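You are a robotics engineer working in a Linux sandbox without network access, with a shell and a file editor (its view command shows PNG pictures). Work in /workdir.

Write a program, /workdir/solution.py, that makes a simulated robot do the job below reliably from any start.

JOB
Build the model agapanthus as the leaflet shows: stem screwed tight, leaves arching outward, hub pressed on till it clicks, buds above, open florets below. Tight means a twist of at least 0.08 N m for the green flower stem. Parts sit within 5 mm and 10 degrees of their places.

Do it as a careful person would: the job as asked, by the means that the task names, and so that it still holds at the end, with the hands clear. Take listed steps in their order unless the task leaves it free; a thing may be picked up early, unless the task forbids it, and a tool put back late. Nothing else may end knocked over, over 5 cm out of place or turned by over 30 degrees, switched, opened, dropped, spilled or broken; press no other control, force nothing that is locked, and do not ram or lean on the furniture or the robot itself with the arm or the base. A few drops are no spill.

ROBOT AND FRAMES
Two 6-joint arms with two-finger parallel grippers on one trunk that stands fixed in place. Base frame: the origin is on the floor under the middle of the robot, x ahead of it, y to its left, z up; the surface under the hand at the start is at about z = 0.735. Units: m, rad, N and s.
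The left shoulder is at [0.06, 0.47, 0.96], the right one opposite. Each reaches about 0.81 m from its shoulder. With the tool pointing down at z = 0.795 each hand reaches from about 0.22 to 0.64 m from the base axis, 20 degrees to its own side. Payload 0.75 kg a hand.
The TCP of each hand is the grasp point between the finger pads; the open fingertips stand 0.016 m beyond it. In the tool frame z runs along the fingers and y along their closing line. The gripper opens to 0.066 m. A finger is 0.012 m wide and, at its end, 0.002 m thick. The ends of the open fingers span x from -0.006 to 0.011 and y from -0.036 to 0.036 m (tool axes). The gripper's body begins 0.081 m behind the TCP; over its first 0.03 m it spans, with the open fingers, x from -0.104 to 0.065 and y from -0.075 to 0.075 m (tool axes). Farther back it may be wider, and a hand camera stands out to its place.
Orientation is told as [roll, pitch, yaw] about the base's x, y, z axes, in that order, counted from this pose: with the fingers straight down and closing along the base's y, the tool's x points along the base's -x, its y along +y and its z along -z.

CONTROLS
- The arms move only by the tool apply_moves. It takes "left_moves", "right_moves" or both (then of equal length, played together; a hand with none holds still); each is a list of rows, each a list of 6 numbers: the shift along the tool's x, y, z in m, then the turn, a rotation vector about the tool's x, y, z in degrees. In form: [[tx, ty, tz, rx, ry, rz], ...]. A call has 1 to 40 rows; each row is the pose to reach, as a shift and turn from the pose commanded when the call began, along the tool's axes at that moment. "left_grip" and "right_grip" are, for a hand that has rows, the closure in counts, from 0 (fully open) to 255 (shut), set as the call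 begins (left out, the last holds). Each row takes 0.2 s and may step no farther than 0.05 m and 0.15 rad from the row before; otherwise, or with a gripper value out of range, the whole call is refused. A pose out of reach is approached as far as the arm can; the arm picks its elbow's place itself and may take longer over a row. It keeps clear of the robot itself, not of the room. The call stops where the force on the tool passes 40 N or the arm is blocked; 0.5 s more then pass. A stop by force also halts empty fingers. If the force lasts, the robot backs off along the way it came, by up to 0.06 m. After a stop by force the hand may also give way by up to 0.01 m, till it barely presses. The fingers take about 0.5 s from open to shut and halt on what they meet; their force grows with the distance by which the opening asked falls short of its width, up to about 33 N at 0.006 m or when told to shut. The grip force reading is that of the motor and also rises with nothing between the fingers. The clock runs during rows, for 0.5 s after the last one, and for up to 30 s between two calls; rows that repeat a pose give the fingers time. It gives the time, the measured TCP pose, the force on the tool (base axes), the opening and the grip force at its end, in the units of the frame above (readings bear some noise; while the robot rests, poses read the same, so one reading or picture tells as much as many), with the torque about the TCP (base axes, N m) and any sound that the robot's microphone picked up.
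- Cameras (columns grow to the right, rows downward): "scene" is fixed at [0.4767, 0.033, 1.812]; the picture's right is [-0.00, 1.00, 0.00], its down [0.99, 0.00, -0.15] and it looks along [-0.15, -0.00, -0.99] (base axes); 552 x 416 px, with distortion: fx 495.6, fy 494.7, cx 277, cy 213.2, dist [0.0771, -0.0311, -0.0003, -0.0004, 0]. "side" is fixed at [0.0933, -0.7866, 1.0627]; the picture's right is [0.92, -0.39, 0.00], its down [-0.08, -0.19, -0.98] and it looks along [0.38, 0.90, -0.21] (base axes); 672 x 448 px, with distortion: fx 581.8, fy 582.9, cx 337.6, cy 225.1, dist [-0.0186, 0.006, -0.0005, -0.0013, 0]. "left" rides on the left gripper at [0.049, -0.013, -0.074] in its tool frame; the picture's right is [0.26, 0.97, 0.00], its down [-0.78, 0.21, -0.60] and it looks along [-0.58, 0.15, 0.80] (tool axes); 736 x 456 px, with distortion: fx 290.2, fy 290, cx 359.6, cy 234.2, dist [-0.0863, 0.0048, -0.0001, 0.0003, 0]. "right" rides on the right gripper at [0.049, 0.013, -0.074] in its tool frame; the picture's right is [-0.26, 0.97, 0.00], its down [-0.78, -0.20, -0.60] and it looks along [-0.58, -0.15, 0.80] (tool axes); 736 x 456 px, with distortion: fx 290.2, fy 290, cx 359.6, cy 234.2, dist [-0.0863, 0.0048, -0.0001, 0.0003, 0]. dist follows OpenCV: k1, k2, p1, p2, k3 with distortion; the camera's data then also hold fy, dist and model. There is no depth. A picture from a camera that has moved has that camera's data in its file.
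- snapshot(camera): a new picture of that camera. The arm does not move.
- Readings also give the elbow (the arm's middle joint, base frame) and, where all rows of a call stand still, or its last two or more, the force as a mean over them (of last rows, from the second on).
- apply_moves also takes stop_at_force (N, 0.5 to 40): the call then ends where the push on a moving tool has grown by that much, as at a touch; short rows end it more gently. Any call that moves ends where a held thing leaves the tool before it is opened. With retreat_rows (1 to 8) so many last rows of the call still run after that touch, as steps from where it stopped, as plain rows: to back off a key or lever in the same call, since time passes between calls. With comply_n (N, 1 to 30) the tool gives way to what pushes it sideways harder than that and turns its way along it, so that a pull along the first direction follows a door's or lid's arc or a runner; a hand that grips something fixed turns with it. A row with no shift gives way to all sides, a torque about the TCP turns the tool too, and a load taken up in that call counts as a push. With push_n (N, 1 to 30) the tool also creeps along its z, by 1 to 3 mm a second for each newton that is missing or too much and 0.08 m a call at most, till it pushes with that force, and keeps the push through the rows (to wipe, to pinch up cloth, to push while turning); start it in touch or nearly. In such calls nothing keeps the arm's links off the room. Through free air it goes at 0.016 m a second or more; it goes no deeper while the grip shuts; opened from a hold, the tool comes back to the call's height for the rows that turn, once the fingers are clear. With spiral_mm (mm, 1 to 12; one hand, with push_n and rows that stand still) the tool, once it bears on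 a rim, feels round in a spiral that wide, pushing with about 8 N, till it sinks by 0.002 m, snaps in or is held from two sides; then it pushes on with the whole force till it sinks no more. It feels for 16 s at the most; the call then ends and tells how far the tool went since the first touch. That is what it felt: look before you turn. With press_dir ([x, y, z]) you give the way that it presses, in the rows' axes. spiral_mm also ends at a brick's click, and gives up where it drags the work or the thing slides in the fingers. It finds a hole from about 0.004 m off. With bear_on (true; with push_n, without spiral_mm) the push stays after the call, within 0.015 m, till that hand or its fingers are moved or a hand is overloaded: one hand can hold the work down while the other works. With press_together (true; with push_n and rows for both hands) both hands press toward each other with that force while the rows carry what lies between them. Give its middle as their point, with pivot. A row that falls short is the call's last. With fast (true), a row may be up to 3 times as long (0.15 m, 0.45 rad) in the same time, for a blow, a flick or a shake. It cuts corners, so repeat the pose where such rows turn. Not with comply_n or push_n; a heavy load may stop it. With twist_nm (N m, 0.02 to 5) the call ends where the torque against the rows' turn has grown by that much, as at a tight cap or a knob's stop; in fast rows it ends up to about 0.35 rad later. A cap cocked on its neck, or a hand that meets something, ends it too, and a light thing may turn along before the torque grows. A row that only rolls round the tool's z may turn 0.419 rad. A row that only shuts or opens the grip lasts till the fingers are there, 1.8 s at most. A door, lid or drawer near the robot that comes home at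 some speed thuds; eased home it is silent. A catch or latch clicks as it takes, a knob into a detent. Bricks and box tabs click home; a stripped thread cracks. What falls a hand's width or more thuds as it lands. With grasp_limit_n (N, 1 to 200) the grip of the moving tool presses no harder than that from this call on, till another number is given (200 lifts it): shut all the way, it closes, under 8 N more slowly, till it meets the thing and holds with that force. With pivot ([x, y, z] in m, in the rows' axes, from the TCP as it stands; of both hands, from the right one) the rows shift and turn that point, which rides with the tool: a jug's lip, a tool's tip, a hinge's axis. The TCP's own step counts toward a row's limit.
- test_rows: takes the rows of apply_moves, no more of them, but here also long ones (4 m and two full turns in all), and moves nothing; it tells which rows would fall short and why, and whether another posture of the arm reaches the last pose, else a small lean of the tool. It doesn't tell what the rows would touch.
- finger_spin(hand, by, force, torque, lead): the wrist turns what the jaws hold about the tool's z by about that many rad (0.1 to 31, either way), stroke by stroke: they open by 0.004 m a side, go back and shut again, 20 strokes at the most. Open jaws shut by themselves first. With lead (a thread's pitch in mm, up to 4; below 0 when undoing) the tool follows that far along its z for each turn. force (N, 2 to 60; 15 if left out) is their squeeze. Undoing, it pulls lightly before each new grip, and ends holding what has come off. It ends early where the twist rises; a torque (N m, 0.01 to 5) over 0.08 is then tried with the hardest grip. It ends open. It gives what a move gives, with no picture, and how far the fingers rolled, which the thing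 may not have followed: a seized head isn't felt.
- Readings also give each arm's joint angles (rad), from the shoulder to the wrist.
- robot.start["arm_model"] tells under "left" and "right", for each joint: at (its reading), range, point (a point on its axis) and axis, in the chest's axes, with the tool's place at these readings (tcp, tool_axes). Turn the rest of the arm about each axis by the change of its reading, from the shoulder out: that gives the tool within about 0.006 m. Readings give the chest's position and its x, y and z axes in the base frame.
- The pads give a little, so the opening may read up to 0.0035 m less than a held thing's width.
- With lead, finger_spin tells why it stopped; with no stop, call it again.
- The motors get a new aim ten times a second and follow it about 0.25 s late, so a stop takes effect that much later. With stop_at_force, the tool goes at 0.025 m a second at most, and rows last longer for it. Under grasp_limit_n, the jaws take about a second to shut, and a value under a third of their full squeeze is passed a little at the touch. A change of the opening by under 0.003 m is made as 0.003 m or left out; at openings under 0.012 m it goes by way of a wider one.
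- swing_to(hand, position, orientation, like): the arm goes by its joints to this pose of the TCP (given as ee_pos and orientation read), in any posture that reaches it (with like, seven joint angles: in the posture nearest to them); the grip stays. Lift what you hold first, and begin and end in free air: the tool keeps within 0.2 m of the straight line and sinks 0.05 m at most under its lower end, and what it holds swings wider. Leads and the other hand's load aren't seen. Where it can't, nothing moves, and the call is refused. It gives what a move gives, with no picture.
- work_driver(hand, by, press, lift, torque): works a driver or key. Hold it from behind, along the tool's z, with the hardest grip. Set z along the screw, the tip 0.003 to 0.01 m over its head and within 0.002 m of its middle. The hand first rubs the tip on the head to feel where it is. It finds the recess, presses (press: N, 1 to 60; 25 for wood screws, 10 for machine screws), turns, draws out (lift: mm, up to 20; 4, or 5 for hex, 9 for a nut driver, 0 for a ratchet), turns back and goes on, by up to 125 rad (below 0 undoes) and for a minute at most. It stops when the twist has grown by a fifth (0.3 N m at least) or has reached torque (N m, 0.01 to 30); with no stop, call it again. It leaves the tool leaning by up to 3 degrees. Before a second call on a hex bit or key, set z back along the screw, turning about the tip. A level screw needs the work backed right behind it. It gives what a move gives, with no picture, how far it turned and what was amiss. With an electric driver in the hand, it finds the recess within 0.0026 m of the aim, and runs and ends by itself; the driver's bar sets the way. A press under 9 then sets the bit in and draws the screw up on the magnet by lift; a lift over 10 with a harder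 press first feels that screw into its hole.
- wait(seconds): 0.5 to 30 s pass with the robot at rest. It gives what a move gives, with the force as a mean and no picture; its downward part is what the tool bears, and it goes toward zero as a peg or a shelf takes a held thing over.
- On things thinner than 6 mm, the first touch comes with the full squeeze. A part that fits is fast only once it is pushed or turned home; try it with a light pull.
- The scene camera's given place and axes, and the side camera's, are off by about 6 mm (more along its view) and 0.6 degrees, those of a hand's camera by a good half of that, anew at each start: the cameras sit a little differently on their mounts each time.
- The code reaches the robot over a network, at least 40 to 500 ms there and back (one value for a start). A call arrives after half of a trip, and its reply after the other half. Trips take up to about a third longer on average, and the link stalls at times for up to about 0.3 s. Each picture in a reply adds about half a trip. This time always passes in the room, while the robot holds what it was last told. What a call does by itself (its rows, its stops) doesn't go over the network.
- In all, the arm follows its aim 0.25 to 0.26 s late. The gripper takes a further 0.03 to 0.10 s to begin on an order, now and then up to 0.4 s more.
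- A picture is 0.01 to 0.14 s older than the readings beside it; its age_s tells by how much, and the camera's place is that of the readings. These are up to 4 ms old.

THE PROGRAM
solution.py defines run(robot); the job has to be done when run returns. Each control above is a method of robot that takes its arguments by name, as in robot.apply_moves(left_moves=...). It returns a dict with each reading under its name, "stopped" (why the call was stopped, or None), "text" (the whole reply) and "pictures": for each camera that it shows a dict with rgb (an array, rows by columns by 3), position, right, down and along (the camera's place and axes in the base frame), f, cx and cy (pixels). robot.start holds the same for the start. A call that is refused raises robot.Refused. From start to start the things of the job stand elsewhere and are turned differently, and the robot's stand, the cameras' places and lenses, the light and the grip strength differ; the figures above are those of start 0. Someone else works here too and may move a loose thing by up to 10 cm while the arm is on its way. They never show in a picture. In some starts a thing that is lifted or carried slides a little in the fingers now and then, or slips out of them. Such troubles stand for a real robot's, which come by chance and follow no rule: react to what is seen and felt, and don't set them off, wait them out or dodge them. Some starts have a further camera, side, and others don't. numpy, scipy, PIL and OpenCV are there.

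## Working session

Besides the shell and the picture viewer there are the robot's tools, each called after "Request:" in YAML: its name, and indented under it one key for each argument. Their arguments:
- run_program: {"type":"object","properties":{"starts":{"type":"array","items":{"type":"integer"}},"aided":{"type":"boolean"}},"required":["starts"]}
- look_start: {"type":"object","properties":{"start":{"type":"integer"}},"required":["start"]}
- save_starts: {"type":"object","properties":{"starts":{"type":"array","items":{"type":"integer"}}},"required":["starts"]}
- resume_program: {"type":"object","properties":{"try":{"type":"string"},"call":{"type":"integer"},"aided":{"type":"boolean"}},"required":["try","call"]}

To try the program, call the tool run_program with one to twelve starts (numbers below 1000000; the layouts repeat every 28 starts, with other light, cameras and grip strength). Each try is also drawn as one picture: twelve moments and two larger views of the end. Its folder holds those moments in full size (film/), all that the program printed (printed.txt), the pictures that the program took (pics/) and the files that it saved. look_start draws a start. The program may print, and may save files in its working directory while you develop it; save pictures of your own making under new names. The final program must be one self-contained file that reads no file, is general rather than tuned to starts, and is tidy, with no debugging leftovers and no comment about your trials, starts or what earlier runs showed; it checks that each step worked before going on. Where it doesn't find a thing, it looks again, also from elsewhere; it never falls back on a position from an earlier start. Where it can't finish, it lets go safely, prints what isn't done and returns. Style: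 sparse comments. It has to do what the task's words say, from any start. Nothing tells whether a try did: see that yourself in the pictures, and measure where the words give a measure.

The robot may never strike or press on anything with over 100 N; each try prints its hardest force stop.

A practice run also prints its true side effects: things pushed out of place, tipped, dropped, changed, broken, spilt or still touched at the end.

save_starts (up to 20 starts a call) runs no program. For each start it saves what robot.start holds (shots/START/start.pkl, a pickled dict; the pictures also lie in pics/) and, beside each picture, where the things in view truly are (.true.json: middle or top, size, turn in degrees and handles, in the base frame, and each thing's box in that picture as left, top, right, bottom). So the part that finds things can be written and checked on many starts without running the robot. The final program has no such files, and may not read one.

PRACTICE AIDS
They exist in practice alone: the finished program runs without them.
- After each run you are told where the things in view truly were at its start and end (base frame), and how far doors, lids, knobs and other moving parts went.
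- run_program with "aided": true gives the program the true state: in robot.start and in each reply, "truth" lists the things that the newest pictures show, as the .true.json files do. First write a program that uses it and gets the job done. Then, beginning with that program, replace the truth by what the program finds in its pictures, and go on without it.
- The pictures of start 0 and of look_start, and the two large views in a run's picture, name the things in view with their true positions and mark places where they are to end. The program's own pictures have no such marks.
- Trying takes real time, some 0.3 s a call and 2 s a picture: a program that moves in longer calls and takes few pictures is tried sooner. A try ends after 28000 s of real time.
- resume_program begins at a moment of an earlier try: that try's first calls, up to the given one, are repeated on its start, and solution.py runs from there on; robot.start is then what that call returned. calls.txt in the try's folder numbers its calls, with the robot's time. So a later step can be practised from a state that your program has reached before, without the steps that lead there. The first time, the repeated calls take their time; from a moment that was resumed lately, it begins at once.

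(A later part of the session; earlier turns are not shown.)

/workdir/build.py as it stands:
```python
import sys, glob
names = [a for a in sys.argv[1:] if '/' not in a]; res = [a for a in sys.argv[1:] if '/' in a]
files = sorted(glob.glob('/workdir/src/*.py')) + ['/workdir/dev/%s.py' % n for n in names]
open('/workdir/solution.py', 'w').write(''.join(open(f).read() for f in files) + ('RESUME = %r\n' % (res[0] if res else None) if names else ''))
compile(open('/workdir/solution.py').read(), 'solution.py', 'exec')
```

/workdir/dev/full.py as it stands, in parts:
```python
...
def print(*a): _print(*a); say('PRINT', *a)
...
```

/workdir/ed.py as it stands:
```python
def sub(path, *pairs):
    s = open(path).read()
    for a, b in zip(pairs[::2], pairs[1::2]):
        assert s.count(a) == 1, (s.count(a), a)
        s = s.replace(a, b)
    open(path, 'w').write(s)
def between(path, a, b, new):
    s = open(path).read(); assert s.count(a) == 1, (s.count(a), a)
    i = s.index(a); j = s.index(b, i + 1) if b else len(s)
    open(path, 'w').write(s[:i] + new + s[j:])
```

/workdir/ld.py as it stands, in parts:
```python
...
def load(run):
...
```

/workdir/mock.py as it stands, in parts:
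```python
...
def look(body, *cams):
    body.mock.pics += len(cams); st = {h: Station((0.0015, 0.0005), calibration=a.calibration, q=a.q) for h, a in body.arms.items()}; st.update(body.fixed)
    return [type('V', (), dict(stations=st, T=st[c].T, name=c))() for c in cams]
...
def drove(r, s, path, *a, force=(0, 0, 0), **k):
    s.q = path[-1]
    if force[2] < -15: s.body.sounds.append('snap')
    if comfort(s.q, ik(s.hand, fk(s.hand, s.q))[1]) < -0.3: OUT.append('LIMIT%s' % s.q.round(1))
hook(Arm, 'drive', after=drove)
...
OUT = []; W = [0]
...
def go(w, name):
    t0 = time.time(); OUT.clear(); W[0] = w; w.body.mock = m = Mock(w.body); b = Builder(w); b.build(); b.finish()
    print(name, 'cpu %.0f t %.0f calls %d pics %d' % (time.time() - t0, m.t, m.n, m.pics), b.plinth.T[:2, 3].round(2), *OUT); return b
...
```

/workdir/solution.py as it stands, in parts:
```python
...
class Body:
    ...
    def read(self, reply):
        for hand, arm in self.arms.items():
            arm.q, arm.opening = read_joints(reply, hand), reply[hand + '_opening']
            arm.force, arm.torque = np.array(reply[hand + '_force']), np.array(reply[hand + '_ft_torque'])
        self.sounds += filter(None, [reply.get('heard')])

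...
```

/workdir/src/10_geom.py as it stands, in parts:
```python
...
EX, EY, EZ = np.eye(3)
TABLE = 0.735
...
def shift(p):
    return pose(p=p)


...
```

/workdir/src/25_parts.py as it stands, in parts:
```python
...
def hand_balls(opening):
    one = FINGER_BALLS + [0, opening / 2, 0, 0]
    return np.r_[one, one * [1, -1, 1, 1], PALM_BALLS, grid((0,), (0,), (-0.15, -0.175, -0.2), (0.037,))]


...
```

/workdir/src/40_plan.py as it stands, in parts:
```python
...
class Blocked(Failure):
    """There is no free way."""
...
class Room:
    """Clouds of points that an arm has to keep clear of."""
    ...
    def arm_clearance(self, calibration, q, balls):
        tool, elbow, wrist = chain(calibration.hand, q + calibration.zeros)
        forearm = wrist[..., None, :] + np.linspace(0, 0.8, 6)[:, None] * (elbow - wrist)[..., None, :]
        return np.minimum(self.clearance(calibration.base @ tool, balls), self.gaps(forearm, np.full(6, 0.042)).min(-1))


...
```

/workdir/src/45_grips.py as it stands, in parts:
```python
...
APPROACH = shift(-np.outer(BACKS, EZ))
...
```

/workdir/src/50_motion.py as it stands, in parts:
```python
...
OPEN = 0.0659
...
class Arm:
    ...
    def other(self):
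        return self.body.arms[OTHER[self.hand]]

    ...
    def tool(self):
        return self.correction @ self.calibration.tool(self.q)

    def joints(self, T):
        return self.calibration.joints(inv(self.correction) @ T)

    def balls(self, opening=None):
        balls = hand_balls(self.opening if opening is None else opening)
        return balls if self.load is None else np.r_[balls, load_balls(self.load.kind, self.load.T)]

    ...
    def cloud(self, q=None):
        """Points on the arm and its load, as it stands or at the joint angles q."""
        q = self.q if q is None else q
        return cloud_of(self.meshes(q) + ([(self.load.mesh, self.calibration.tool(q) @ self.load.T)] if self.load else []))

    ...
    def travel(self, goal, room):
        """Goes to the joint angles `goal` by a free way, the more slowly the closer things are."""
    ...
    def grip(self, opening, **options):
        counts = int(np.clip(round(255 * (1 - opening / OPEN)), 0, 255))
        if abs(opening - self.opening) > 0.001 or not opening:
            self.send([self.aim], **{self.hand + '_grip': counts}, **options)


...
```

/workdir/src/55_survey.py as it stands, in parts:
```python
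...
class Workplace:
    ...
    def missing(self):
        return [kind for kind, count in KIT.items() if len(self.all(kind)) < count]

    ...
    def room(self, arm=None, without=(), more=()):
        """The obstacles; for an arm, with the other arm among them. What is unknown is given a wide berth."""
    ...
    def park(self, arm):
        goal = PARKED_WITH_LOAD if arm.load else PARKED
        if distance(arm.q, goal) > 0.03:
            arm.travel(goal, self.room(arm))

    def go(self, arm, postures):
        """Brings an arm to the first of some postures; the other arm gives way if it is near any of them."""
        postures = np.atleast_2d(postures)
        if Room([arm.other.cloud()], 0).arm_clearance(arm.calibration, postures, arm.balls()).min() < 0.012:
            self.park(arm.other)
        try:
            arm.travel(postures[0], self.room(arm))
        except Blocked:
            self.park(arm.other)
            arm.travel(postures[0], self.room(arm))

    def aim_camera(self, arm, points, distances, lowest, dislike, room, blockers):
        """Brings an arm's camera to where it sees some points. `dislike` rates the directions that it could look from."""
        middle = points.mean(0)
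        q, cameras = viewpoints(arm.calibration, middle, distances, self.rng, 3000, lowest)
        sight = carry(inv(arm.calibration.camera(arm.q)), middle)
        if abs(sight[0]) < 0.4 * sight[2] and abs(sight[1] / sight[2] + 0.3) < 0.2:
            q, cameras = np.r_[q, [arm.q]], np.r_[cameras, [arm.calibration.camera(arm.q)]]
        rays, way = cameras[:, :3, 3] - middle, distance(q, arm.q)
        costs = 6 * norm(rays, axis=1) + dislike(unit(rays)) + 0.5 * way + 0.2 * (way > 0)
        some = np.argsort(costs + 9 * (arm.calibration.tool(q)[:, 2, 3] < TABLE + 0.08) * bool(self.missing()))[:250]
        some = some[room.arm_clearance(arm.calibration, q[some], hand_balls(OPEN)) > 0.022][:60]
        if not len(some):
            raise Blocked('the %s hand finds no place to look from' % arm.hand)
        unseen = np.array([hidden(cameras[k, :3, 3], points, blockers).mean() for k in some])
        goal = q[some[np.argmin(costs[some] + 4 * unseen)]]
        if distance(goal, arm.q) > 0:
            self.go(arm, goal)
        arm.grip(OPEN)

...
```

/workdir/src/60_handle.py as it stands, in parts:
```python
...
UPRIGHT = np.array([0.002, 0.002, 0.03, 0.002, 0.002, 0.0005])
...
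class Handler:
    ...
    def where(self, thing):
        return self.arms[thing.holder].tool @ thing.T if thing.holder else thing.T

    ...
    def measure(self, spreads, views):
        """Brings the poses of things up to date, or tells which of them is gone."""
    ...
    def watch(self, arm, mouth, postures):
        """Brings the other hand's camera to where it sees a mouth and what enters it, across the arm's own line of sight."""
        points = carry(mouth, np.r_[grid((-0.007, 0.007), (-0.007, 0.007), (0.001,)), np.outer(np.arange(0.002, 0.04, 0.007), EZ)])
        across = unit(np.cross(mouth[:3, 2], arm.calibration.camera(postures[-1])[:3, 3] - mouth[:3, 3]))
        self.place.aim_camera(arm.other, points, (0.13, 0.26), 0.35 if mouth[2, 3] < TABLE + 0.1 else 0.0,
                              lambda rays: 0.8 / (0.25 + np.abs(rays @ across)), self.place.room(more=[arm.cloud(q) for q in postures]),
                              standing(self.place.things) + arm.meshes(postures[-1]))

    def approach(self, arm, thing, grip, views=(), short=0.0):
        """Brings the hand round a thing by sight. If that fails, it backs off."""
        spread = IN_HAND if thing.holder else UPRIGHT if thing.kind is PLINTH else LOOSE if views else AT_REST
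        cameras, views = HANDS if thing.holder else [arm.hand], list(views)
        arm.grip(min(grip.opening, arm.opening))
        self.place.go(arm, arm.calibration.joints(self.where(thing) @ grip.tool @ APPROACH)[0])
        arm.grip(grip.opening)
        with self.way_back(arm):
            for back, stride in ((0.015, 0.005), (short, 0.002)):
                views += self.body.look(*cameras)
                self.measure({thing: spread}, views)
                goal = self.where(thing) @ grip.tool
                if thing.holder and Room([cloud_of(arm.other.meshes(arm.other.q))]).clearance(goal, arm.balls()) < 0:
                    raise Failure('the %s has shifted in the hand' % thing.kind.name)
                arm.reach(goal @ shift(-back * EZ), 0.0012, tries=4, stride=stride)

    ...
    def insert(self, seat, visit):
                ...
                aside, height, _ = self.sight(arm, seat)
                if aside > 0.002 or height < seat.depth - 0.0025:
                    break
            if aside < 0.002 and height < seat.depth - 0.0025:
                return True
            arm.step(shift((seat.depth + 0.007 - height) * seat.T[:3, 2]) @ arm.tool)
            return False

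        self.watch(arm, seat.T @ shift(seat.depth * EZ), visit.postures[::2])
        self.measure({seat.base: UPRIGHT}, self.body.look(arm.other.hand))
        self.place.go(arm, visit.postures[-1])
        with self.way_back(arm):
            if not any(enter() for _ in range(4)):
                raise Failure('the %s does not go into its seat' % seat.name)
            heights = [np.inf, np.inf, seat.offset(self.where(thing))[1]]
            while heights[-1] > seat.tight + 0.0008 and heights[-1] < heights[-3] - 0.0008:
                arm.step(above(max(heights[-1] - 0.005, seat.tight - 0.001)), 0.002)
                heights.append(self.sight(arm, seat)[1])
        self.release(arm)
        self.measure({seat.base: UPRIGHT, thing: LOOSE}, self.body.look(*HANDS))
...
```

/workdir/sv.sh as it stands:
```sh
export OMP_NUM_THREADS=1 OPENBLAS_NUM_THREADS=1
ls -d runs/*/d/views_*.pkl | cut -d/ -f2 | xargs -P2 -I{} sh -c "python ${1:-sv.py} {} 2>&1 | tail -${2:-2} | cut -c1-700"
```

```bash
cd /workdir && cat > e_.py <<'E'
from ed import *
between('src/55_survey.py', "    def go(self, arm, postures):", "    def aim_camera(", '''    def go(self, arm, postures):
        """Brings an arm to the first of some postures; tells whether the other arm had to give way."""
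        postures = np.atleast_2d(postures)
        if Room([arm.other.cloud()], 0).arm_clearance(arm.calibration, postures, arm.balls()).min() > 0.012:
            with suppress(Blocked):
                arm.travel(postures[0], self.room(arm))
                return False
        self.park(arm.other)
        arm.travel(postures[0], self.room(arm))
        return True

''')
sub('src/55_survey.py', '''        some = np.argsort(costs + 9 * (arm.calibration.tool(q)[:, 2, 3] < TABLE + 0.08) * bool(self.missing()))[:250]
        some = some[room.arm_clearance(arm.calibration, q[some], hand_balls(OPEN)) > 0.022][:60]
        if not len(some):
            raise Blocked('the %s hand finds no place to look from' % arm.hand)
''', '''        ranking, some = np.argsort(costs + 9 * (arm.calibration.tool(q)[:, 2, 3] < TABLE + 0.08) * bool(self.missing())), []
        for batch in np.array_split(ranking, 1 + len(ranking) // 100):
            if len(some) < 50 and len(batch):
                some += list(batch[room.arm_clearance(arm.calibration, q[batch], hand_balls(OPEN)) > 0.022])
        if not some:
            raise Blocked('the %s hand finds no place to look from' % arm.hand)
''')
sub('src/60_handle.py', '''        self.place.go(arm, arm.calibration.joints(self.where(thing) @ grip.tool @ APPROACH)[0])
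''', '''        postures = arm.calibration.joints(self.where(thing) @ grip.tool @ APPROACH)[0]
        if thing.holder:
            arm.travel(postures[0], self.place.room(arm))
        else:
            self.place.go(arm, postures)
''', '''        self.watch(arm, seat.T @ shift(seat.depth * EZ), visit.postures[::2])
        self.measure({seat.base: UPRIGHT}, self.body.look(arm.other.hand))
        self.place.go(arm, visit.postures[-1])
''', '''        for _ in range(2):
            self.watch(arm, seat.T @ shift(seat.depth * EZ), visit.postures[::2])
            self.measure({seat.base: UPRIGHT}, self.body.look(arm.other.hand))
            if not self.place.go(arm, visit.postures[-1]):
                break
''', "(0.13, 0.26), 0.35", "(0.13, 0.3), 0.35")
sub('mock.py', "OUT.append('LIMIT%s' % s.q.round(1))", "OUT[-1:] != ['LIMIT'] and OUT.append('LIMIT')")
E
python e_.py && sh sv.sh mock.py 3
```

```text
028_start1 cpu 30 t 1079 calls 409 pics 352 [ 0.43 -0.12] slide[-0.03 -0.08] R0:0.0 st:0.0 | R20:0.1 le:0.4 | R14:0.5 le:0.2 | R14:0.5 le:0.3 | R14:0.2 le:0.1 | R0:1.3 hu:0.1 | L1:1.0 bu:0.2 | L1:1.3 bu:0.1 | L5:0.0 >3 bu:0.4 | L6:0.2 bu:0.1 | L8:0.4 bu:1.2 | L6:0.2 bu:0.2 | R7:0.8 fl:0.6 | L5:0.2 fl:0.5 | L5:0.3 >3 fl:0.8 | L10:0.5 >4 fl:1.8 | L0:3.0 fl:1.0 | <The agapanthus is built.>
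028_start0 cpu 58 t 1053 calls 452 pics 333 [ 0.35 -0.03] slide[-0.15 -0.07] R0:0.0 st:0.0 | R14:0.5 le:0.2 | <back: no leaf can be brought to its seat> R14:0.2 le:0.0 | R14:0.4 le:0.2 | <back: no leaf can be brought to its seat> R5:0.3 hu:0.1 | R1:1.2 >26 le:1.0 | L6:0.2 bu:0.0 | L7:0.3 bu:0.1 | L5:0.0 bu:0.1 | L8:0.4 bu:0.1 | L5:0.0 bu:0.0 | L6:0.2 bu:0.1 | L5:0.8 fl:0.4 | L10:1.8 >2 fl:0.4 | L5:2.4 fl:0.5 | <ck: no floret can be brought to its seat> <Not done: floret, floret>
028_start3 cpu 10 t 296 calls 169 pics 77 [0.43 0.02] slide[-0.05 -0.03] R1:0.1 st:0.0 | <Setback: no hand gets at the stem> <, floret, floret, floret, floret, floret>
028_start4 cpu 36 t 1103 calls 408 pics 346 [ 0.37 -0.07] slide[-0.09 -0.02] R0:0.0 st:0.0 | R14:0.4 le:0.4 | R20:0.1 le:0.4 | R14:0.5 le:0.1 | R9:0.3 le:0.3 | R15:0.3 hu:0.1 | L7:0.3 bu:0.0 | R7:0.5 bu:0.1 | L6:0.2 bu:0.1 | L8:0.4 bu:0.6 | L5:0.0 bu:0.0 | L7:0.3 bu:0.1 | L5:0.2 fl:0.4 | L10:0.6 >4 fl:2.2 | L6:0.8 >3 fl:0.7 | L5:2.3 fl:0.8 | L5:2.7 fl:2.6 | <The agapanthus is built.>
028_start2 cpu 84 t 1241 calls 492 pics 370 [0.32 0.1 ] slide[-0.08 -0.04] R1:0.0 st:0.0 | <back: no leaf can be brought to its seat> R14:0.4 le:0.2 | R16:0.2 le:0.2 | <back: no leaf can be brought to its seat> R0:1.0 hu:0.0 | L17:0.2 >6 >18 le:0.3 | L17:0.6 >6 >18 le:0.8 | L5:0.0 bu:0.0 | L6:0.2 bu:0.0 | L5:0.0 bu:0.1 | L7:0.3 bu:0.0 | L5:0.0 bu:0.0 | L5:0.0 bu:0.1 | L5:0.4 fl:0.4 | L5:1.1 fl:0.7 | L5:1.5 fl:0.4 | L6:2.0 fl:0.4 | R7:2.3 fl:3.4 | <The agapanthus is built.>
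028_start5 cpu 40 t 1466 calls 515 pics 411 [ 0.35 -0.05] slide[-0.1  0. ] R0:0.0 st:0.0 | R20:0.1 le:0.5 | R14:0.5 le:0.2 | R14:0.4 le:0.2 | R14:0.2 le:0.1 | R5:0.3 hu:0.1 | L6:0.2 bu:0.2 | L6:0.2 bu:0.1 | L8:0.4 bu:0.1 | L5:0.0 bu:0.0 | L8:0.4 bu:0.2 | L6:0.2 bu:0.1 | L5:0.2 fl:0.3 | L6:0.7 fl:0.5 | L9:0.8 <ret could not be got into a fitting hold> L9:0.9 L2:0.1 L9:0.3 <ret could not be got into a fitting hold> L9:0.3 L6:0.1 >3 fl:0.7 | L5:2.4 fl:0.5 | L10:1.6 >2 fl:1.1 | <The agapanthus is built.>
```

```bash
cd /workdir && python build.py log full && python -c "import ast;ast.parse(open('solution.py').read())"
```

```text
(no output)
```

Request:
run_program:
  starts: [1,4]
  aided: true

```text
start 1: the program ran to its end; ended at 4781 s after 3617 calls; force stops 0; side effects: none; picture: runs/030_start1/film.png
truly, at the start (base frame, m): stone plinth middle [0.462, -0.048, 0.761], turned -78.0 degrees; strap leaf middle [0.378, -0.341, 0.786], turned -92.0 degrees; strap leaf middle [0.428, -0.343, 0.786], turned -92.0 degrees; strap leaf middle [0.478, -0.345, 0.786], turned -92.0 degrees; strap leaf middle [0.528, -0.347, 0.786], turned -92.0 degrees; purple bud middle [0.38, 0.348, 0.778], turned -90.0 degrees; purple bud middle [0.38, 0.283, 0.778], turned -90.0 degrees; purple bud middle [0.38, 0.218, 0.778], turned -90.0 degrees; purple bud middle [0.38, 0.153, 0.778], turned -90.0 degrees; purple bud middle [0.45, 0.348, 0.778], turned -90.0 degrees; purple bud middle [0.45, 0.282, 0.778], turned -90.0 degrees; open blue floret middle [0.528, 0.412, 0.745], turned -85.0 degrees; open blue floret middle [0.38, 0.07, 0.745], turned 116.0 degrees; open blue floret middle [0.661, 0.284, 0.745], turned -68.0 degrees; open blue floret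 middle [0.576, 0.389, 0.745], turned 53.0 degrees; open blue floret middle [0.286, 0.156, 0.745], turned 32.0 degrees
truly, at the end (base frame, m): stone plinth middle [0.417, -0.125, 0.761], turned -92.0 degrees; strap leaf middle [0.501, -0.165, 0.768], turned -90.0 degrees; strap leaf middle [0.57, -0.104, 0.768], turned -43.0 degrees; strap leaf middle [0.542, -0.085, 0.741], turned 156.0 degrees; strap leaf middle [0.548, -0.163, 0.768], turned 115.0 degrees; purple bud middle [0.44, -0.146, 0.979], turned -11.0 degrees; purple bud middle [0.387, -0.124, 0.979], turned -69.0 degrees; purple bud middle [0.411, -0.096, 0.979], turned -47.0 degrees; purple bud middle [0.418, -0.122, 0.989], turned 9.0 degrees; purple bud middle [0.404, -0.152, 0.98], turned 151.0 degrees; purple bud middle [0.443, -0.11, 0.979], turned 68.0 degrees; open blue floret middle [0.428, -0.171, 0.958], turned -26.0 degrees; open blue floret middle [0.464, -0.129, 0.958], turned -107.0 degrees; open blue floret middle [0.379, -0.151, 0.958], turned 62.0 degrees; open blue floret middle [0.436, -0.083, 0.958], turned 117.0 degrees; open blue floret middle [0.381, -0.097, 0.958], turned -88.0 degrees
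at
Setback: no leaf can be brought to its seat
Setback: no leaf can be brought to its seat
Setback: no leaf can be brought to its seat
Setback: no leaf can be brought to its seat
Setback: no leaf can be brought to its seat
Setback: no leaf can be brought to its seat
Setback: no leaf can be brought to its seat
Setback: no leaf can be brought to its seat
Setback: no leaf can be brought to its seat
Setback: no leaf can be brought to its seat
Setback: no leaf can be brought to its seat
Setback: no leaf can be brought to its seat
Setback: no leaf can be brought to its seat
Setback: no leaf can be brought to its seat
Setback: no leaf can be brought to its seat
Setback: no leaf can be brought to its seat
Setback: no leaf can be brought to its seat
Setback: no leaf can be brought to its seat
Setback: no leaf can be brought to its seat
Setback: no leaf can be brought to its seat
Setback: no leaf can be brought to its seat
Setback: no leaf can be brought to its seat
Setback: no leaf can be brought to its seat
Setback: no leaf can be brought to its seat
Setback: no leaf can be brought to its seat
Setback: no leaf can be brought to its seat
Setback: no leaf can be brought to its seat
Setback: no leaf can be brought to its seat
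Setback: no leaf can be brought to its seat
Setback: no leaf can be brought to its seat
Setback: no leaf can be brought to its seat
Setback: no leaf can be brought to its seat
Setback: no leaf can be brought to its seat
Setback: no leaf can be brought to its seat
Setback: no leaf can be brought to its seat
Setback: no leaf can be brought to its seat
Setback: no leaf can be brought to its seat
Setback: no leaf can be brought to its seat
Setback: no leaf can be brought to its seat
Setback: no leaf can be brought to its seat
Setback: no leaf can be brought to its seat
Setback: no leaf can be brought to its seat
Setback: no leaf can be brought to its seat
Setback: no leaf can be brought to its seat
Setback: no leaf can be brought to its seat
Setback: no leaf can be brought to its seat
Setback: no leaf can be brought to its seat
Setback: no leaf can be brought to its seat
Setback: no leaf can be brought to its seat
Setback: no leaf can be brought to its seat
Setback: no leaf can be brought to its seat
Setback: no leaf can be brought to its seat
Setback: no leaf can be brought to its seat
Setback: no leaf can be brought to its seat
Setback: no leaf can be brought to its seat
Setback: no leaf can be brought to its seat
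Not done: leaf, leaf, leaf, leaf

start 4: the program ran to its end; ended at 5982 s after 4872 calls; force stops 0; side effects: none; picture: runs/030_start4/film.png
truly, at the start (base frame, m): stone plinth middle [0.462, -0.047, 0.761], turned -93.0 degrees; strap leaf middle [0.375, -0.33, 0.786], turned -90.0 degrees; strap leaf middle [0.425, -0.33, 0.786], turned -90.0 degrees; strap leaf middle [0.475, -0.331, 0.786], turned -90.0 degrees; strap leaf middle [0.525, -0.331, 0.786], turned -90.0 degrees; purple bud middle [0.38, 0.348, 0.778], turned -90.0 degrees; purple bud middle [0.38, 0.283, 0.778], turned -90.0 degrees; purple bud middle [0.38, 0.218, 0.778], turned -90.0 degrees; purple bud middle [0.38, 0.153, 0.778], turned -90.0 degrees; purple bud middle [0.45, 0.348, 0.778], turned -90.0 degrees; purple bud middle [0.45, 0.283, 0.778], turned -90.0 degrees; open blue floret middle [0.301, 0.347, 0.745], turned 160.0 degrees; open blue floret middle [0.309, 0.251, 0.745], turned 6.0 degrees; open blue floret middle [0.562, 0.083, 0.745], turned -67.0 degrees; open blue floret middle [0.46, 0.109, 0.745], turned -74.0 degrees; open blue floret middle [0.638, 0.231, 0.745], turned 75.0 degrees
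truly, at the end (base frame, m): stone plinth middle [0.377, -0.065, 0.761], turned -100.0 degrees; strap leaf middle [0.303, 0.357, 0.768], turned -20.0 degrees; strap leaf middle [0.519, -0.008, 0.768], turned 140.0 degrees; strap leaf middle [0.487, 0.09, 0.768], turned -174.0 degrees; strap leaf middle [0.361, 0.109, 0.768], turned -25.0 degrees; purple bud middle [0.378, -0.095, 0.98], turned -54.0 degrees; purple bud middle [0.357, -0.042, 0.979], turned -132.0 degrees; purple bud middle [0.35, -0.075, 0.98], turned 108.0 degrees; purple bud middle [0.38, -0.063, 0.989], turned 160.0 degrees; purple bud middle [0.407, -0.07, 0.979], turned -75.0 degrees; purple bud middle [0.39, -0.038, 0.979], turned -147.0 degrees; open blue floret middle [0.37, -0.019, 0.958], turned 7.0 degrees; open blue floret middle [0.418, -0.044, 0.959], turned -13.0 degrees; open blue floret middle [0.572, 0.068, 0.745], turned 175.0 degrees; open blue floret middle [0.46, 0.11, 0.745], turned -75.0 degrees; open blue floret middle [0.409, -0.099, 0.958], turned -177.0 degrees
ret can be brought to its seat
Setback: no floret can be brought to its seat
Setback: no floret can be brought to its seat
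Setback: no floret can be brought to its seat
Setback: no floret can be brought to its seat
Setback: no floret can be brought to its seat
Setback: no floret can be brought to its seat
Setback: no leaf can be brought to its seat
Setback: no leaf can be brought to its seat
Setback: no leaf can be brought to its seat
Setback: no leaf can be brought to its seat
Setback: no leaf can be brought to its seat
Setback: no leaf can be brought to its seat
Setback: no leaf can be brought to its seat
Setback: no leaf can be brought to its seat
Setback: no leaf can be brought to its seat
Setback: no leaf can be brought to its seat
Setback: no leaf can be brought to its seat
Setback: no leaf can be brought to its seat
Setback: no leaf can be brought to its seat
Setback: no leaf can be brought to its seat
Setback: no leaf can be brought to its seat
Setback: no leaf can be brought to its seat
Setback: no leaf can be brought to its seat
Setback: no leaf can be brought to its seat
Setback: no leaf can be brought to its seat
Setback: no leaf can be brought to its seat
Setback: no leaf can be brought to its seat
Setback: no leaf can be brought to its seat
Setback: no leaf can be brought to its seat
Setback: no leaf can be brought to its seat
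Setback: no leaf can be brought to its seat
Setback: no leaf can be brought to its seat
Setback: no leaf can be brought to its seat
Setback: no leaf can be brought to its seat
Setback: no leaf can be brought to its seat
Setback: no leaf can be brought to its seat
Setback: no leaf can be brought to its seat
Setback: no leaf can be brought to its seat
Setback: no floret can be brought to its seat
Setback: no floret can be brought to its seat
Setback: no floret can be brought to its seat
Setback: no floret can be brought to its seat
Setback: no floret can be brought to its seat
Setback: no floret can be brought to its seat
Setback: no floret can be brought to its seat
Setback: no floret can be brought to its seat
Setback: no floret can be brought to its seat
Setback: no floret can be brought to its seat
Setback: no floret can be brought to its seat
Setback: no floret can be brought to its seat
Setback: no floret can be brought to its seat
Setback: no floret can be brought to its seat
Setback: no floret can be brought to its seat
Setback: no floret can be brought to its seat
Not done: leaf, leaf, leaf, leaf, floret, floret
```

```bash
cd /workdir && grep -E "TAKE|PASS|INSERT|HOLDS|FORGET|PUTDOWN|PRINT|POINT" runs/030_start1/trace.txt | cut -c1-120 | head -42; tail -1 runs/030_start1/trace.txt; tail -1 runs/030_start4/trace.txt; du -sh runs; df -h . | tail -1
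```

```text
[55 t125 w93 c15] POINT plinth_55
[75 t166 w122 c15] POINT stem0_75
[75 t166 w122 c15] TAKE stem [ 508.  -251.1  739.1] z[-0.  0.  1.] yaw -2 right 0 0.0
[84 t179 w133 c16] INSERT stem right 0.0
[113 t207 w161 c17] HOLDS True stem [0.1 4.1 0.3]
[121 t218 w169 c17] HOLDS True stem [0.2 4.4 0.4]
[135 t244 w187 c18] HOLDS True stem [0.3 3.6 0.4]
[145 t267 w203 c18] HOLDS True stem [0.1 2.5 0.3]
[161 t295 w223 c18] HOLDS True stem [0.  1.5 0.4]
[172 t319 w242 c18] HOLDS True stem [0.2 0.5 0.4]
[182 t342 w259 c18] HOLDS True stem [0.1 0.3 0.3]
[208 t392 w296 c20] HOLDS True stem [0.6 0.5 0.3]
[208 t392 w296 c20] POINT leaf1_208
[208 t392 w296 c20] TAKE leaf [ 426.5 -307.3  739.2] z[-0.    0.01  1.  ] yaw -92 right 14 0.5
[218 t408 w311 c21] INSERT leaf right 0.4
[267 t449 w370 c22] PRINT Setback: the leaf has shifted in the hand
[267 t449 w370 c22] POINT recover_267
[268 t450 w372 c22] POINT leaf1_268
[268 t450 w372 c23] PASS right 6 [0.35 0.03 0.87]
[284 t484 w410 c23] PASS left 14 [ 0.32 -0.18  0.84]
[301 t517 w449 c25] INSERT leaf right 0.6
[384 t602 w576 c30] HOLDS False leaf [0.4 5.7 3.6]
[384 t602 w576 c30] PRINT Setback: the leaf does not sit right
[384 t602 w576 c30] POINT recover_384
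[385 t604 w578 c30] POINT leaf1_385
[385 t604 w578 c30] HOLDS False leaf [0.4 5.7 3.6]
[385 t604 w578 c31] TAKE leaf [ 448.4 -126.3  760. ] z[ 0.06 -0.    1.  ] yaw -1 right 27 0.3
[387 t610 w587 c31] PRINT Setback: the right arm stopped: stopped in row 16 (right hand): the held thing left the tool; 
[387 t610 w587 c31] POINT recover_387
[388 t612 w590 c31] POINT leaf1_388
[388 t612 w590 c31] HOLDS False leaf [0.4 5.7 3.6]
[388 t612 w590 c31] TAKE leaf [ 448.4 -126.3  760. ] z[ 0.06 -0.    1.  ] yaw -1 right 27 0.3
[398 t632 w613 c32] INSERT leaf right 0.3
[404 t644 w633 c32] PRINT Setback: the leaf is not where it should be
[404 t644 w633 c32] POINT recover_404
[405 t646 w635 c32] PUTDOWN right
[409 t660 w653 c33] FORGET leaf [527.  -49.7 746.4] z[ 0.49 -0.87  0.06] yaw -150
[428 t701 w694 c35] HOLDS True stem [0.4 0.6 0.1]
[428 t701 w694 c35] POINT leaf1_428
[428 t701 w695 c36] TAKE leaf [ 376.5 -305.8  739.1] z[-0.  0.  1.] yaw -92 right 14 0.2
[437 t716 w713 c36] INSERT leaf right 0.6
[477 t754 w791 c39] HOLDS False leaf [0.5 5.4 3.3]
[3617 t4781 w7125 c382] POINT end_3617
[4872 t5982 w9322 c522] POINT end_4872
2.3G	runs
/dev/vda        252G  3.8G   78G   5% /
```

View /workdir/runs/030_start1/film.png

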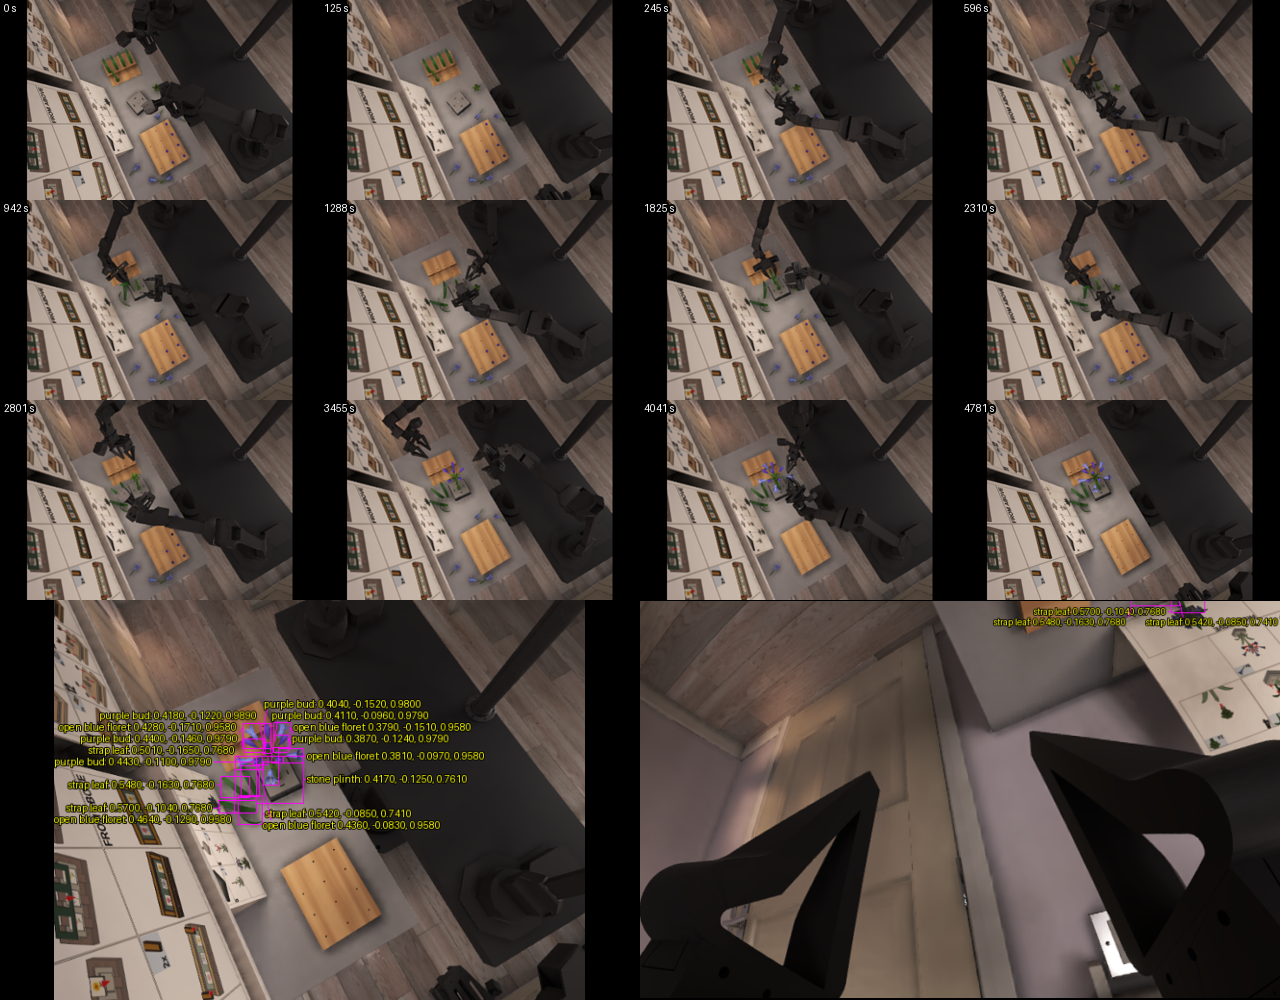

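```bash
cd /workdir && cat > tr.py <<'E'
import pickle, sys
def log(run):
    f = open('runs/%s/log.pkl' % run, 'rb'); out = []
    while True:
        try: out.append(pickle.load(f))
        except Exception: return out
if __name__ == '__main__':
    L = log(sys.argv[1])
    for n in sys.argv[3:]:
        d = next(d for d in L[::-1] if d['n'] <= int(n) and d.get('truth'))
        print(d['n'], *[{k: v for k, v in t.items() if k not in ('name', 'box')} for t in d['truth'] if sys.argv[2] in t['name']], sep='\n  ')
E
python tr.py 030_start1 leaf 384 477 | cut -c1-250; grep -E "^\[(2[1-6][0-9]) " runs/030_start1/trace.txt | grep -v "drive" | cut -c1-170 | head -50
```

```text
384
  {'centre': [0.378, -0.342, 0.786], 'size': [0.072, 0.02, 0.095], 'yaw': -92.0, 'tilt': 1, 'foot_top_z': [0.738, 0.834]}
  {'centre': [0.49, -0.128, 0.804], 'size': [0.072, 0.02, 0.095], 'yaw': -1.0, 'tilt': 4, 'foot_top_z': [0.754, 0.854]}
  {'centre': [0.477, -0.345, 0.786], 'size': [0.072, 0.02, 0.095], 'yaw': -92.0, 'tilt': 1, 'foot_top_z': [0.738, 0.834]}
  {'centre': [0.527, -0.347, 0.786], 'size': [0.072, 0.02, 0.095], 'yaw': -92.0, 'tilt': 1, 'foot_top_z': [0.738, 0.834]}
477
  {'centre': [0.49, -0.128, 0.804], 'size': [0.072, 0.02, 0.095], 'yaw': -2.0, 'tilt': 4, 'foot_top_z': [0.754, 0.854]}
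  {'centre': [0.514, -0.108, 0.741], 'size': [0.072, 0.02, 0.095], 'yaw': -156.0, 'tilt': 86, 'foot_top_z': [0.725, 0.758]}
  {'centre': [0.477, -0.345, 0.786], 'size': [0.072, 0.02, 0.095], 'yaw': -92.0, 'tilt': 1, 'foot_top_z': [0.738, 0.834]}
  {'centre': [0.527, -0.347, 0.786], 'size': [0.072, 0.02, 0.095], 'yaw': -92.0, 'tilt': 1, 'foot_top_z': [0.738, 0.834]}
[210 t398 w300 c20] travel right [ 0.27  0.3   1.97  0.3   0.81 -1.54]
[212 t398 w301 c20] measure [0.96] leaf [ 426.1 -307.4  739.4] z[-0.    0.01  1.  ] yaw -92
[214 t400 w303 c20] measure [0.97] leaf [ 426.1 -307.4  739.5] z[-0.    0.01  1.  ] yaw -92
[216 t405 w306 c20] grip right 0.0166
[218 t408 w311 c21] measure [0.85] leaf [12.8 -0.7 71.1] z[-0.25 -0.   -0.97] yaw 0 in right
[218 t408 w311 c21] INSERT leaf right 0.4
[219 t411 w313 c21] travel left [0.74 0.79 1.48 1.63 0.54 2.18]
[220 t411 w314 c21] measure [0.95] plinth [ 417.2 -126.3  734.8] z[-0.    0.01  1.  ] yaw -1
[221 t416 w320 c21] travel right [ 0.67  0.85  0.9   0.12  1.56 -2.52]
[223 t416 w322 c21] measure [0.84 0.94] leaf [ 9.2  0.8 69.9] z[-0.19 -0.   -0.98] yaw -1 in right plinth [ 416.7 -125.7  734.4] z[-0.    0.01  1.  ] yaw -1
[223 t416 w322 c21] sight aside 2.8 over mouth 23.8 turn 3.3
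[229 t421 w329 c21] measure [0.85 0.91] leaf [10.  -1.  69.8] z[-0.2   0.02 -0.98] yaw -1 in right plinth [ 416.7 -125.7  734.4] z[-0.    0.01  1.  ] yaw -1
[229 t421 w329 c21] sight aside 1.4 over mouth 4.2 turn 1.0
[240 t429 w339 c21] measure [0.86 0.92] leaf [ 7.5 -0.8 70. ] z[-0.16  0.02 -0.99] yaw -1 in right plinth [ 416.7 -125.7  734.2] z[-0.  0.  1.] yaw -1
[240 t429 w339 c21] sight aside 2.0 over mouth 1.1 turn 2.1
[243 t431 w343 c22] measure [0.83 0.85] leaf [ 3.2  0.3 70.1] z[-0.09 -0.   -1.  ] yaw -1 in right plinth [ 416.6 -125.8  734. ] z[-0.  0.  1.] yaw -1
[243 t431 w343 c22] sight aside 2.0 over mouth 1.3 turn 3.5
[246 t433 w346 c22] measure [0.8 0.9] leaf [ 3.   0.4 70. ] z[-0.09 -0.   -1.  ] yaw -1 in right plinth [ 416.7 -125.8  734. ] z[-0.  0.  1.] yaw -1
[246 t433 w346 c22] sight aside 2.3 over mouth 6.7 turn 3.9
[249 t435 w349 c22] measure [0.81 0.87] leaf [ 3.3  0.2 70.1] z[-0.09 -0.   -1.  ] yaw -1 in right plinth [ 416.7 -125.8  733.9] z[-0.  0.  1.] yaw -1
[249 t435 w349 c22] sight aside 0.4 over mouth 6.6 turn 0.2
[257 t441 w357 c22] measure [0.8  0.81] leaf [ 0.3  0.5 69.9] z[-0.04 -0.01 -1.  ] yaw -1 in right plinth [ 416.6 -125.8  733.9] z[-0.  0.  1.] yaw -1
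[257 t441 w357 c22] sight aside 0.8 over mouth 1.1 turn 2.4
[260 t443 w361 c22] measure [0.76 0.82] leaf [-1.8  0.1 69.1] z[-0.01 -0.   -1.  ] yaw -1 in right plinth [ 416.8 -125.6  733.9] z[-0.  0.  1.] yaw -1
[260 t443 w361 c22] sight aside 0.9 over mouth 0.6 turn 1.9
[263 t444 w364 c22] measure [0.81 0.83] leaf [-4.8  0.5 69.2] z[ 0.04 -0.02 -1.  ] yaw 0 in right plinth [ 416.6 -126.   733.7] z[-0.  0.  1.] yaw -1
[263 t444 w364 c22] sight aside 0.8 over mouth 1.0 turn 2.5
[266 t446 w368 c22] measure [0.82 0.85] leaf [-4.2 -0.1 69.2] z[ 0.03 -0.01 -1.  ] yaw -0 in right plinth [ 416.7 -125.6  733.8] z[-0.  0.  1.] yaw -1
[266 t446 w368 c22] sight aside 2.7 over mouth 6.3 turn 2.3
[267 t449 w370 c22] PRINT Setback: the leaf has shifted in the hand
[267 t449 w370 c22] POINT recover_267
[268 t450 w372 c22] POINT leaf1_268
[268 t450 w372 c23] PASS right 6 [0.35 0.03 0.87]
[269 t459 w381 c23] travel right [ 1.23  0.67  1.39 -0.83  0.86 -0.72]
```

```bash
cd /workdir
cat > ins.py <<'E'
import re, sys
run = sys.argv[1]; lo = int(sys.argv[2]) if len(sys.argv) > 2 else 0; hi = int(sys.argv[3]) if len(sys.argv) > 3 else 1e9
out = ''; last = ''
for l in open('runs/%s/trace.txt' % run):
    m = re.match(r'\[(\d+) t(\d+) w(\d+) c(\d+)\] (.*)', l)
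    if not m or not lo <= int(m[1]) <= hi: continue
    s = m[5]; w = s.split()
    if not w: continue
    if w[0] == 'TAKE': out += '\n%s %s %s%s' % (m[1], w[1], w[-3][0].upper(), w[-2])
    elif w[0] == 'PASS': out += ' >%s' % w[2]
    elif w[0] == 'INSERT': out += ' I@%s' % m[1]
    elif w[0] == 'sight' and float(w[5]) < 5: out += ' %s/%s' % (w[2], w[5])
    elif w[0] == 'HOLDS' and last in ('sight', 'take'): out += ' H%s' % re.sub(' +', ' ', s[s.index('['):])
    elif w[0] == 'PRINT' and s[-26:] not in out[-30:]: out += ' <%s>' % s[-26:]
    elif w[0] in ('PUTDOWN', 'FORGET'): out += ' ' + w[0][:3] + w[1][:2]
    elif 'heard' in s: out += ' ' + s[s.index('heard') + 7:][:30]
    if w[0] in ('sight', 'HOLDS', 'PRINT', 'POINT'): last = w[0]
print(out)
E
python ins.py 030_start1 | cut -c1-420
```

```text
75 stem R0 I@84 0.6/-4.3 0.0/-7.3 H[0.1 4.1 0.3]
208 leaf R14 I@218 1.4/4.2 2.0/1.1 2.0/1.3 0.8/1.1 0.9/0.6 0.8/1.0 <af has shifted in the hand> >6 >14 I@301 3.5/1.8 2.5/1.0 3.7/3.9 1.3/-0.5 0.6/-4.2 1.2/-4.7 0.1/-9.3 0.3/-14.4 0.4/-14.3 0.5/-14.1 H[0.4 5.7 3.6] <he leaf does not sit right>
385 leaf R27 <se is now the measured one>
388 leaf R27 I@398 < is not where it should be> PUTri FORle
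428 leaf R14 I@437 0.9/-5.1 0.9/-8.2 0.8/-12.8 1.0/-15.1 0.9/-14.9 0.7/-16.3 0.8/-15.5 H[0.5 5.4 3.3] <he leaf does not sit right>
478 leaf R27 < is not where it should be> FORle
514 leaf R14 I@524 2.8/1.3 1.0/-7.0 1.0/-11.3 0.8/-14.7 0.9/-14.8 1.2/-14.3 H[0.7 5.6 3.9] <he leaf does not sit right>
578 leaf R27 I@591 0.3/-4.3 13.1/2.9 3.2/2.6 <he leaf does not sit right>
616 leaf R14 I@626 0.3/-1.9 1.2/-2.6 0.3/-6.0 1.1/-9.5 0.0/-14.6 0.3/-14.8 0.4/-14.9 H[0.5 5.4 3.4] <he leaf does not sit right>
667 leaf L10 I@681 1.5/-1.0 0.0/-2.9 1.4/-6.0 1.3/-10.2 1.0/-14.2 0.8/-14.0 1.1/-13.9 H[0.4 5.8 3.4] <he leaf does not sit right>
724 leaf L10 I@733 11.9/0.1 2.3/0.1 2.3/-0.3 2.2/-0.1 2.2/-0.8 < does not go into its seat> I@813 2.1/-2.1 2.2/2.0 3.8/1.3 2.5/2.0 < does not go into its seat> I@886 1.8/2.2 2.0/-0.1 2.6/0.9 2.3/1.9 2.3/-3.7 3.1/0.9 < does not go into its seat> I@962 3.0/1.2 2.8/2.3 2.5/1.3 3.1/1.3 < does not go into its seat> I@1033 2.6/1.3 2.1/1.5 2.6/1.4 1.9/1.5 2.9/1.0 < does not go into its seat> I@1112 2.8/2.5 3.6/1.0 3.0/1.0 4
1215 leaf R14 < is not where it should be> FORle FORle
1257 leaf L33 >1 I@1288 0.2/-5.8 0.5/-11.9 0.3/-18.1 0.2/-18.0 0.3/-18.2 H[0.4 5.2 3.5] <he leaf does not sit right>
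1327 leaf R9 I@1340 0.5/-4.2 0.2/-9.3 0.3/-14.2 0.5/-15.7 1.5/-17.6 1.7/-18.4 1.7/-20.0 H[0.6 5.1 3. ] <he leaf does not sit right>
1381 leaf R9 I@1390 0.7/-4.7 0.8/-9.7 0.6/-14.2 0.2/0.2 < is not where it should be>
1436 leaf R9 I@1450 2.3/2.1 1.1/-3.3 0.3/-7.2 0.2/-13.0 1.0/-14.1 2.3/-15.0 2.1/-16.5 3.5/-20.7 H[0.5 5.6 3.6] <he leaf does not sit right>
1507 leaf R9 I@1517 0.9/-4.2 1.2/-9.4 1.0/-14.0 2.7/-11.1 1.3/-12.6 H[0.6 5.3 3.3] <he leaf does not sit right>
1554 leaf R9 I@1565 0.6/-4.5 0.4/-10.1 0.4/-14.2 0.4/-14.7 1.6/-12.9 H[1.7 2.1 1.1] <can be brought to its seat>
1613 leaf R14 I@1625 1.9/-1.6 0.5/-2.4 0.5/-3.0 0.6/-6.5 0.8/-11.7 0.6/-15.0 0.8/-15.6 0.7/-15.2 H[0.6 5.6 3.6] <he leaf does not sit right>
1671 leaf R27 I@1684 1.2/-4.5 1.1/-9.1 0.4/-14.3 0.4/-15.4 0.5/-15.2 0.5/-15.0 H[0.4 5.2 3.6] <he leaf does not sit right>
1726 leaf R27 I@1737 0.3/-4.4 0.9/-9.7 0.5/-13.5 0.5/-14.0 0.4/-13.5 H[0.3 5.2 3.5] <he leaf does not sit right>
1772 leaf R27 I@1783 0.3/-3.4 0.4/-8.5 0.4/-13.3 0.5/-14.3 1.0/-15.1 0.5/-14.9 H[0.3 5.1 3.5] <he leaf does not sit right>
1819 leaf R27 I@1833 0.4/-4.8 0.5/-9.7 0.4/-14.1 0.2/-14.1 0.6/-14.7 H[0.4 5.2 3.5] <he leaf does not sit right>
1865 leaf R27 < is not where it should be> FORle FORle <can be brought to its seat>
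1991 hub R10 I@2009 0.3/-3.8 0.1/-8.7 0.5/-9.5 H[1.1 1.8 2.3]  'snap'} <can be brought to its seat>
2161 bud L7 I@2175 1.6/-2.3 1.8/-2.1 1.5/-2.7 0.8/-8.8 0.6/-13.8 H[ 0.3 -0.7 1.6]
2209 bud L7 I@2223 1.0/-2.9 0.5/-6.3 0.5/-8.4 0.5/-12.7 H[ 0.7 -0.4 6.4]
2258 bud L11 >2 I@2292 0.4/-2.0 0.6/-3.7 0.6/-8.6 0.5/-11.4 0.5/-13.0 H[ 0.6 -0.5 6.3]
2328 bud L6 I@2342 0.5/-4.6 0.6/-9.7 0.5/-13.4 H[ 2.3 -0.8 2.7]
2371 bud L8 I@2383 2.9/-0.4 2.7/-0.1 1.2/-0.5 3.5/0.9 0.5/-0.2 0.8/1.5 0.5/-2.4 < does not go into its seat> >2 I@2495 0.2/-2.7 0.4/-7.2 0.2/-10.0 0.6/-12.6 H[ 0.9 -0.7 6.4]
2529 bud L6 I@2542 1.9/-1.9 1.4/-3.0 0.7/-10.9 0.6/-13.6 H[ 0.5 -0.4 5.9] <can be brought to its seat>
2682 floret R7 I@2701 0.4/-3.3 0.3/-8.5 0.2/-13.1 H[ 1.3 -0.7 6.8]
2731 floret L5 I@2748 0.8/-2.9 0.7/-7.3 0.3/-11.7 0.3/-13.5 H[ 0.8 -0.6 6.3]
2784 floret L10 >2 I@2823 1.2/-2.1 0.8/-3.1 0.7/-9.4 0.7/-13.3 H[ 0.4 -0.8 6.7]
2858 floret L5 I@2875 4.1/0.4 3.5/0.5 4.6/0.5 3.4/0.5 < does not go into its seat> I@2944 3.6/0.4 2.1/-1.5 2.7/-0.4 2.9/0.3 < does not go into its seat> I@3010 2.2/-1.1 2.6/-1.0 1.8/-1.4 1.5/-1.6 1.2/-2.3 3.5/0.3 < does not go into its seat> I@3082 2.4/-0.7 3.3/0.4 3.4/0.4 3.5/0.5 < does not go into its seat> I@3143 3.3/0.1 3.8/0.4 4.0/0.4 2.3/-1.1 < does not go into its seat> >4 I@3233 1.3/-3.4 1.3/-3.6 1.0/-9.6 0.7
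3264 floret L0 I@3281 1.9/-2.1 1.8/-2.0 1.1/-1.8 3.1/0.0 2.1/-1.8 2.4/-0.8 < does not go into its seat> I@3361 3.3/0.2 1.8/-2.0 0.7/-1.4 0.5/-2.6 1.1/-3.2 0.6/-5.1 0.7/-5.2 0.5/-9.9 0.5/-12.3 H[ 0.7 -0.7 5.6] <can be brought to its seat>
3462 bud R6 I@3475 1.0/-4.9 0.8/-10.5 0.5/-13.4 H[ 0.8 -0.5 5.3] FORbu <can be brought to its seat>
3554 bud R7 I@3569 1.2/-3.5 0.8/-8.1 0.4/-11.9 0.2/-13.7 H[ 1. -0.7 6.8] <ne: leaf, leaf, leaf, leaf>
```

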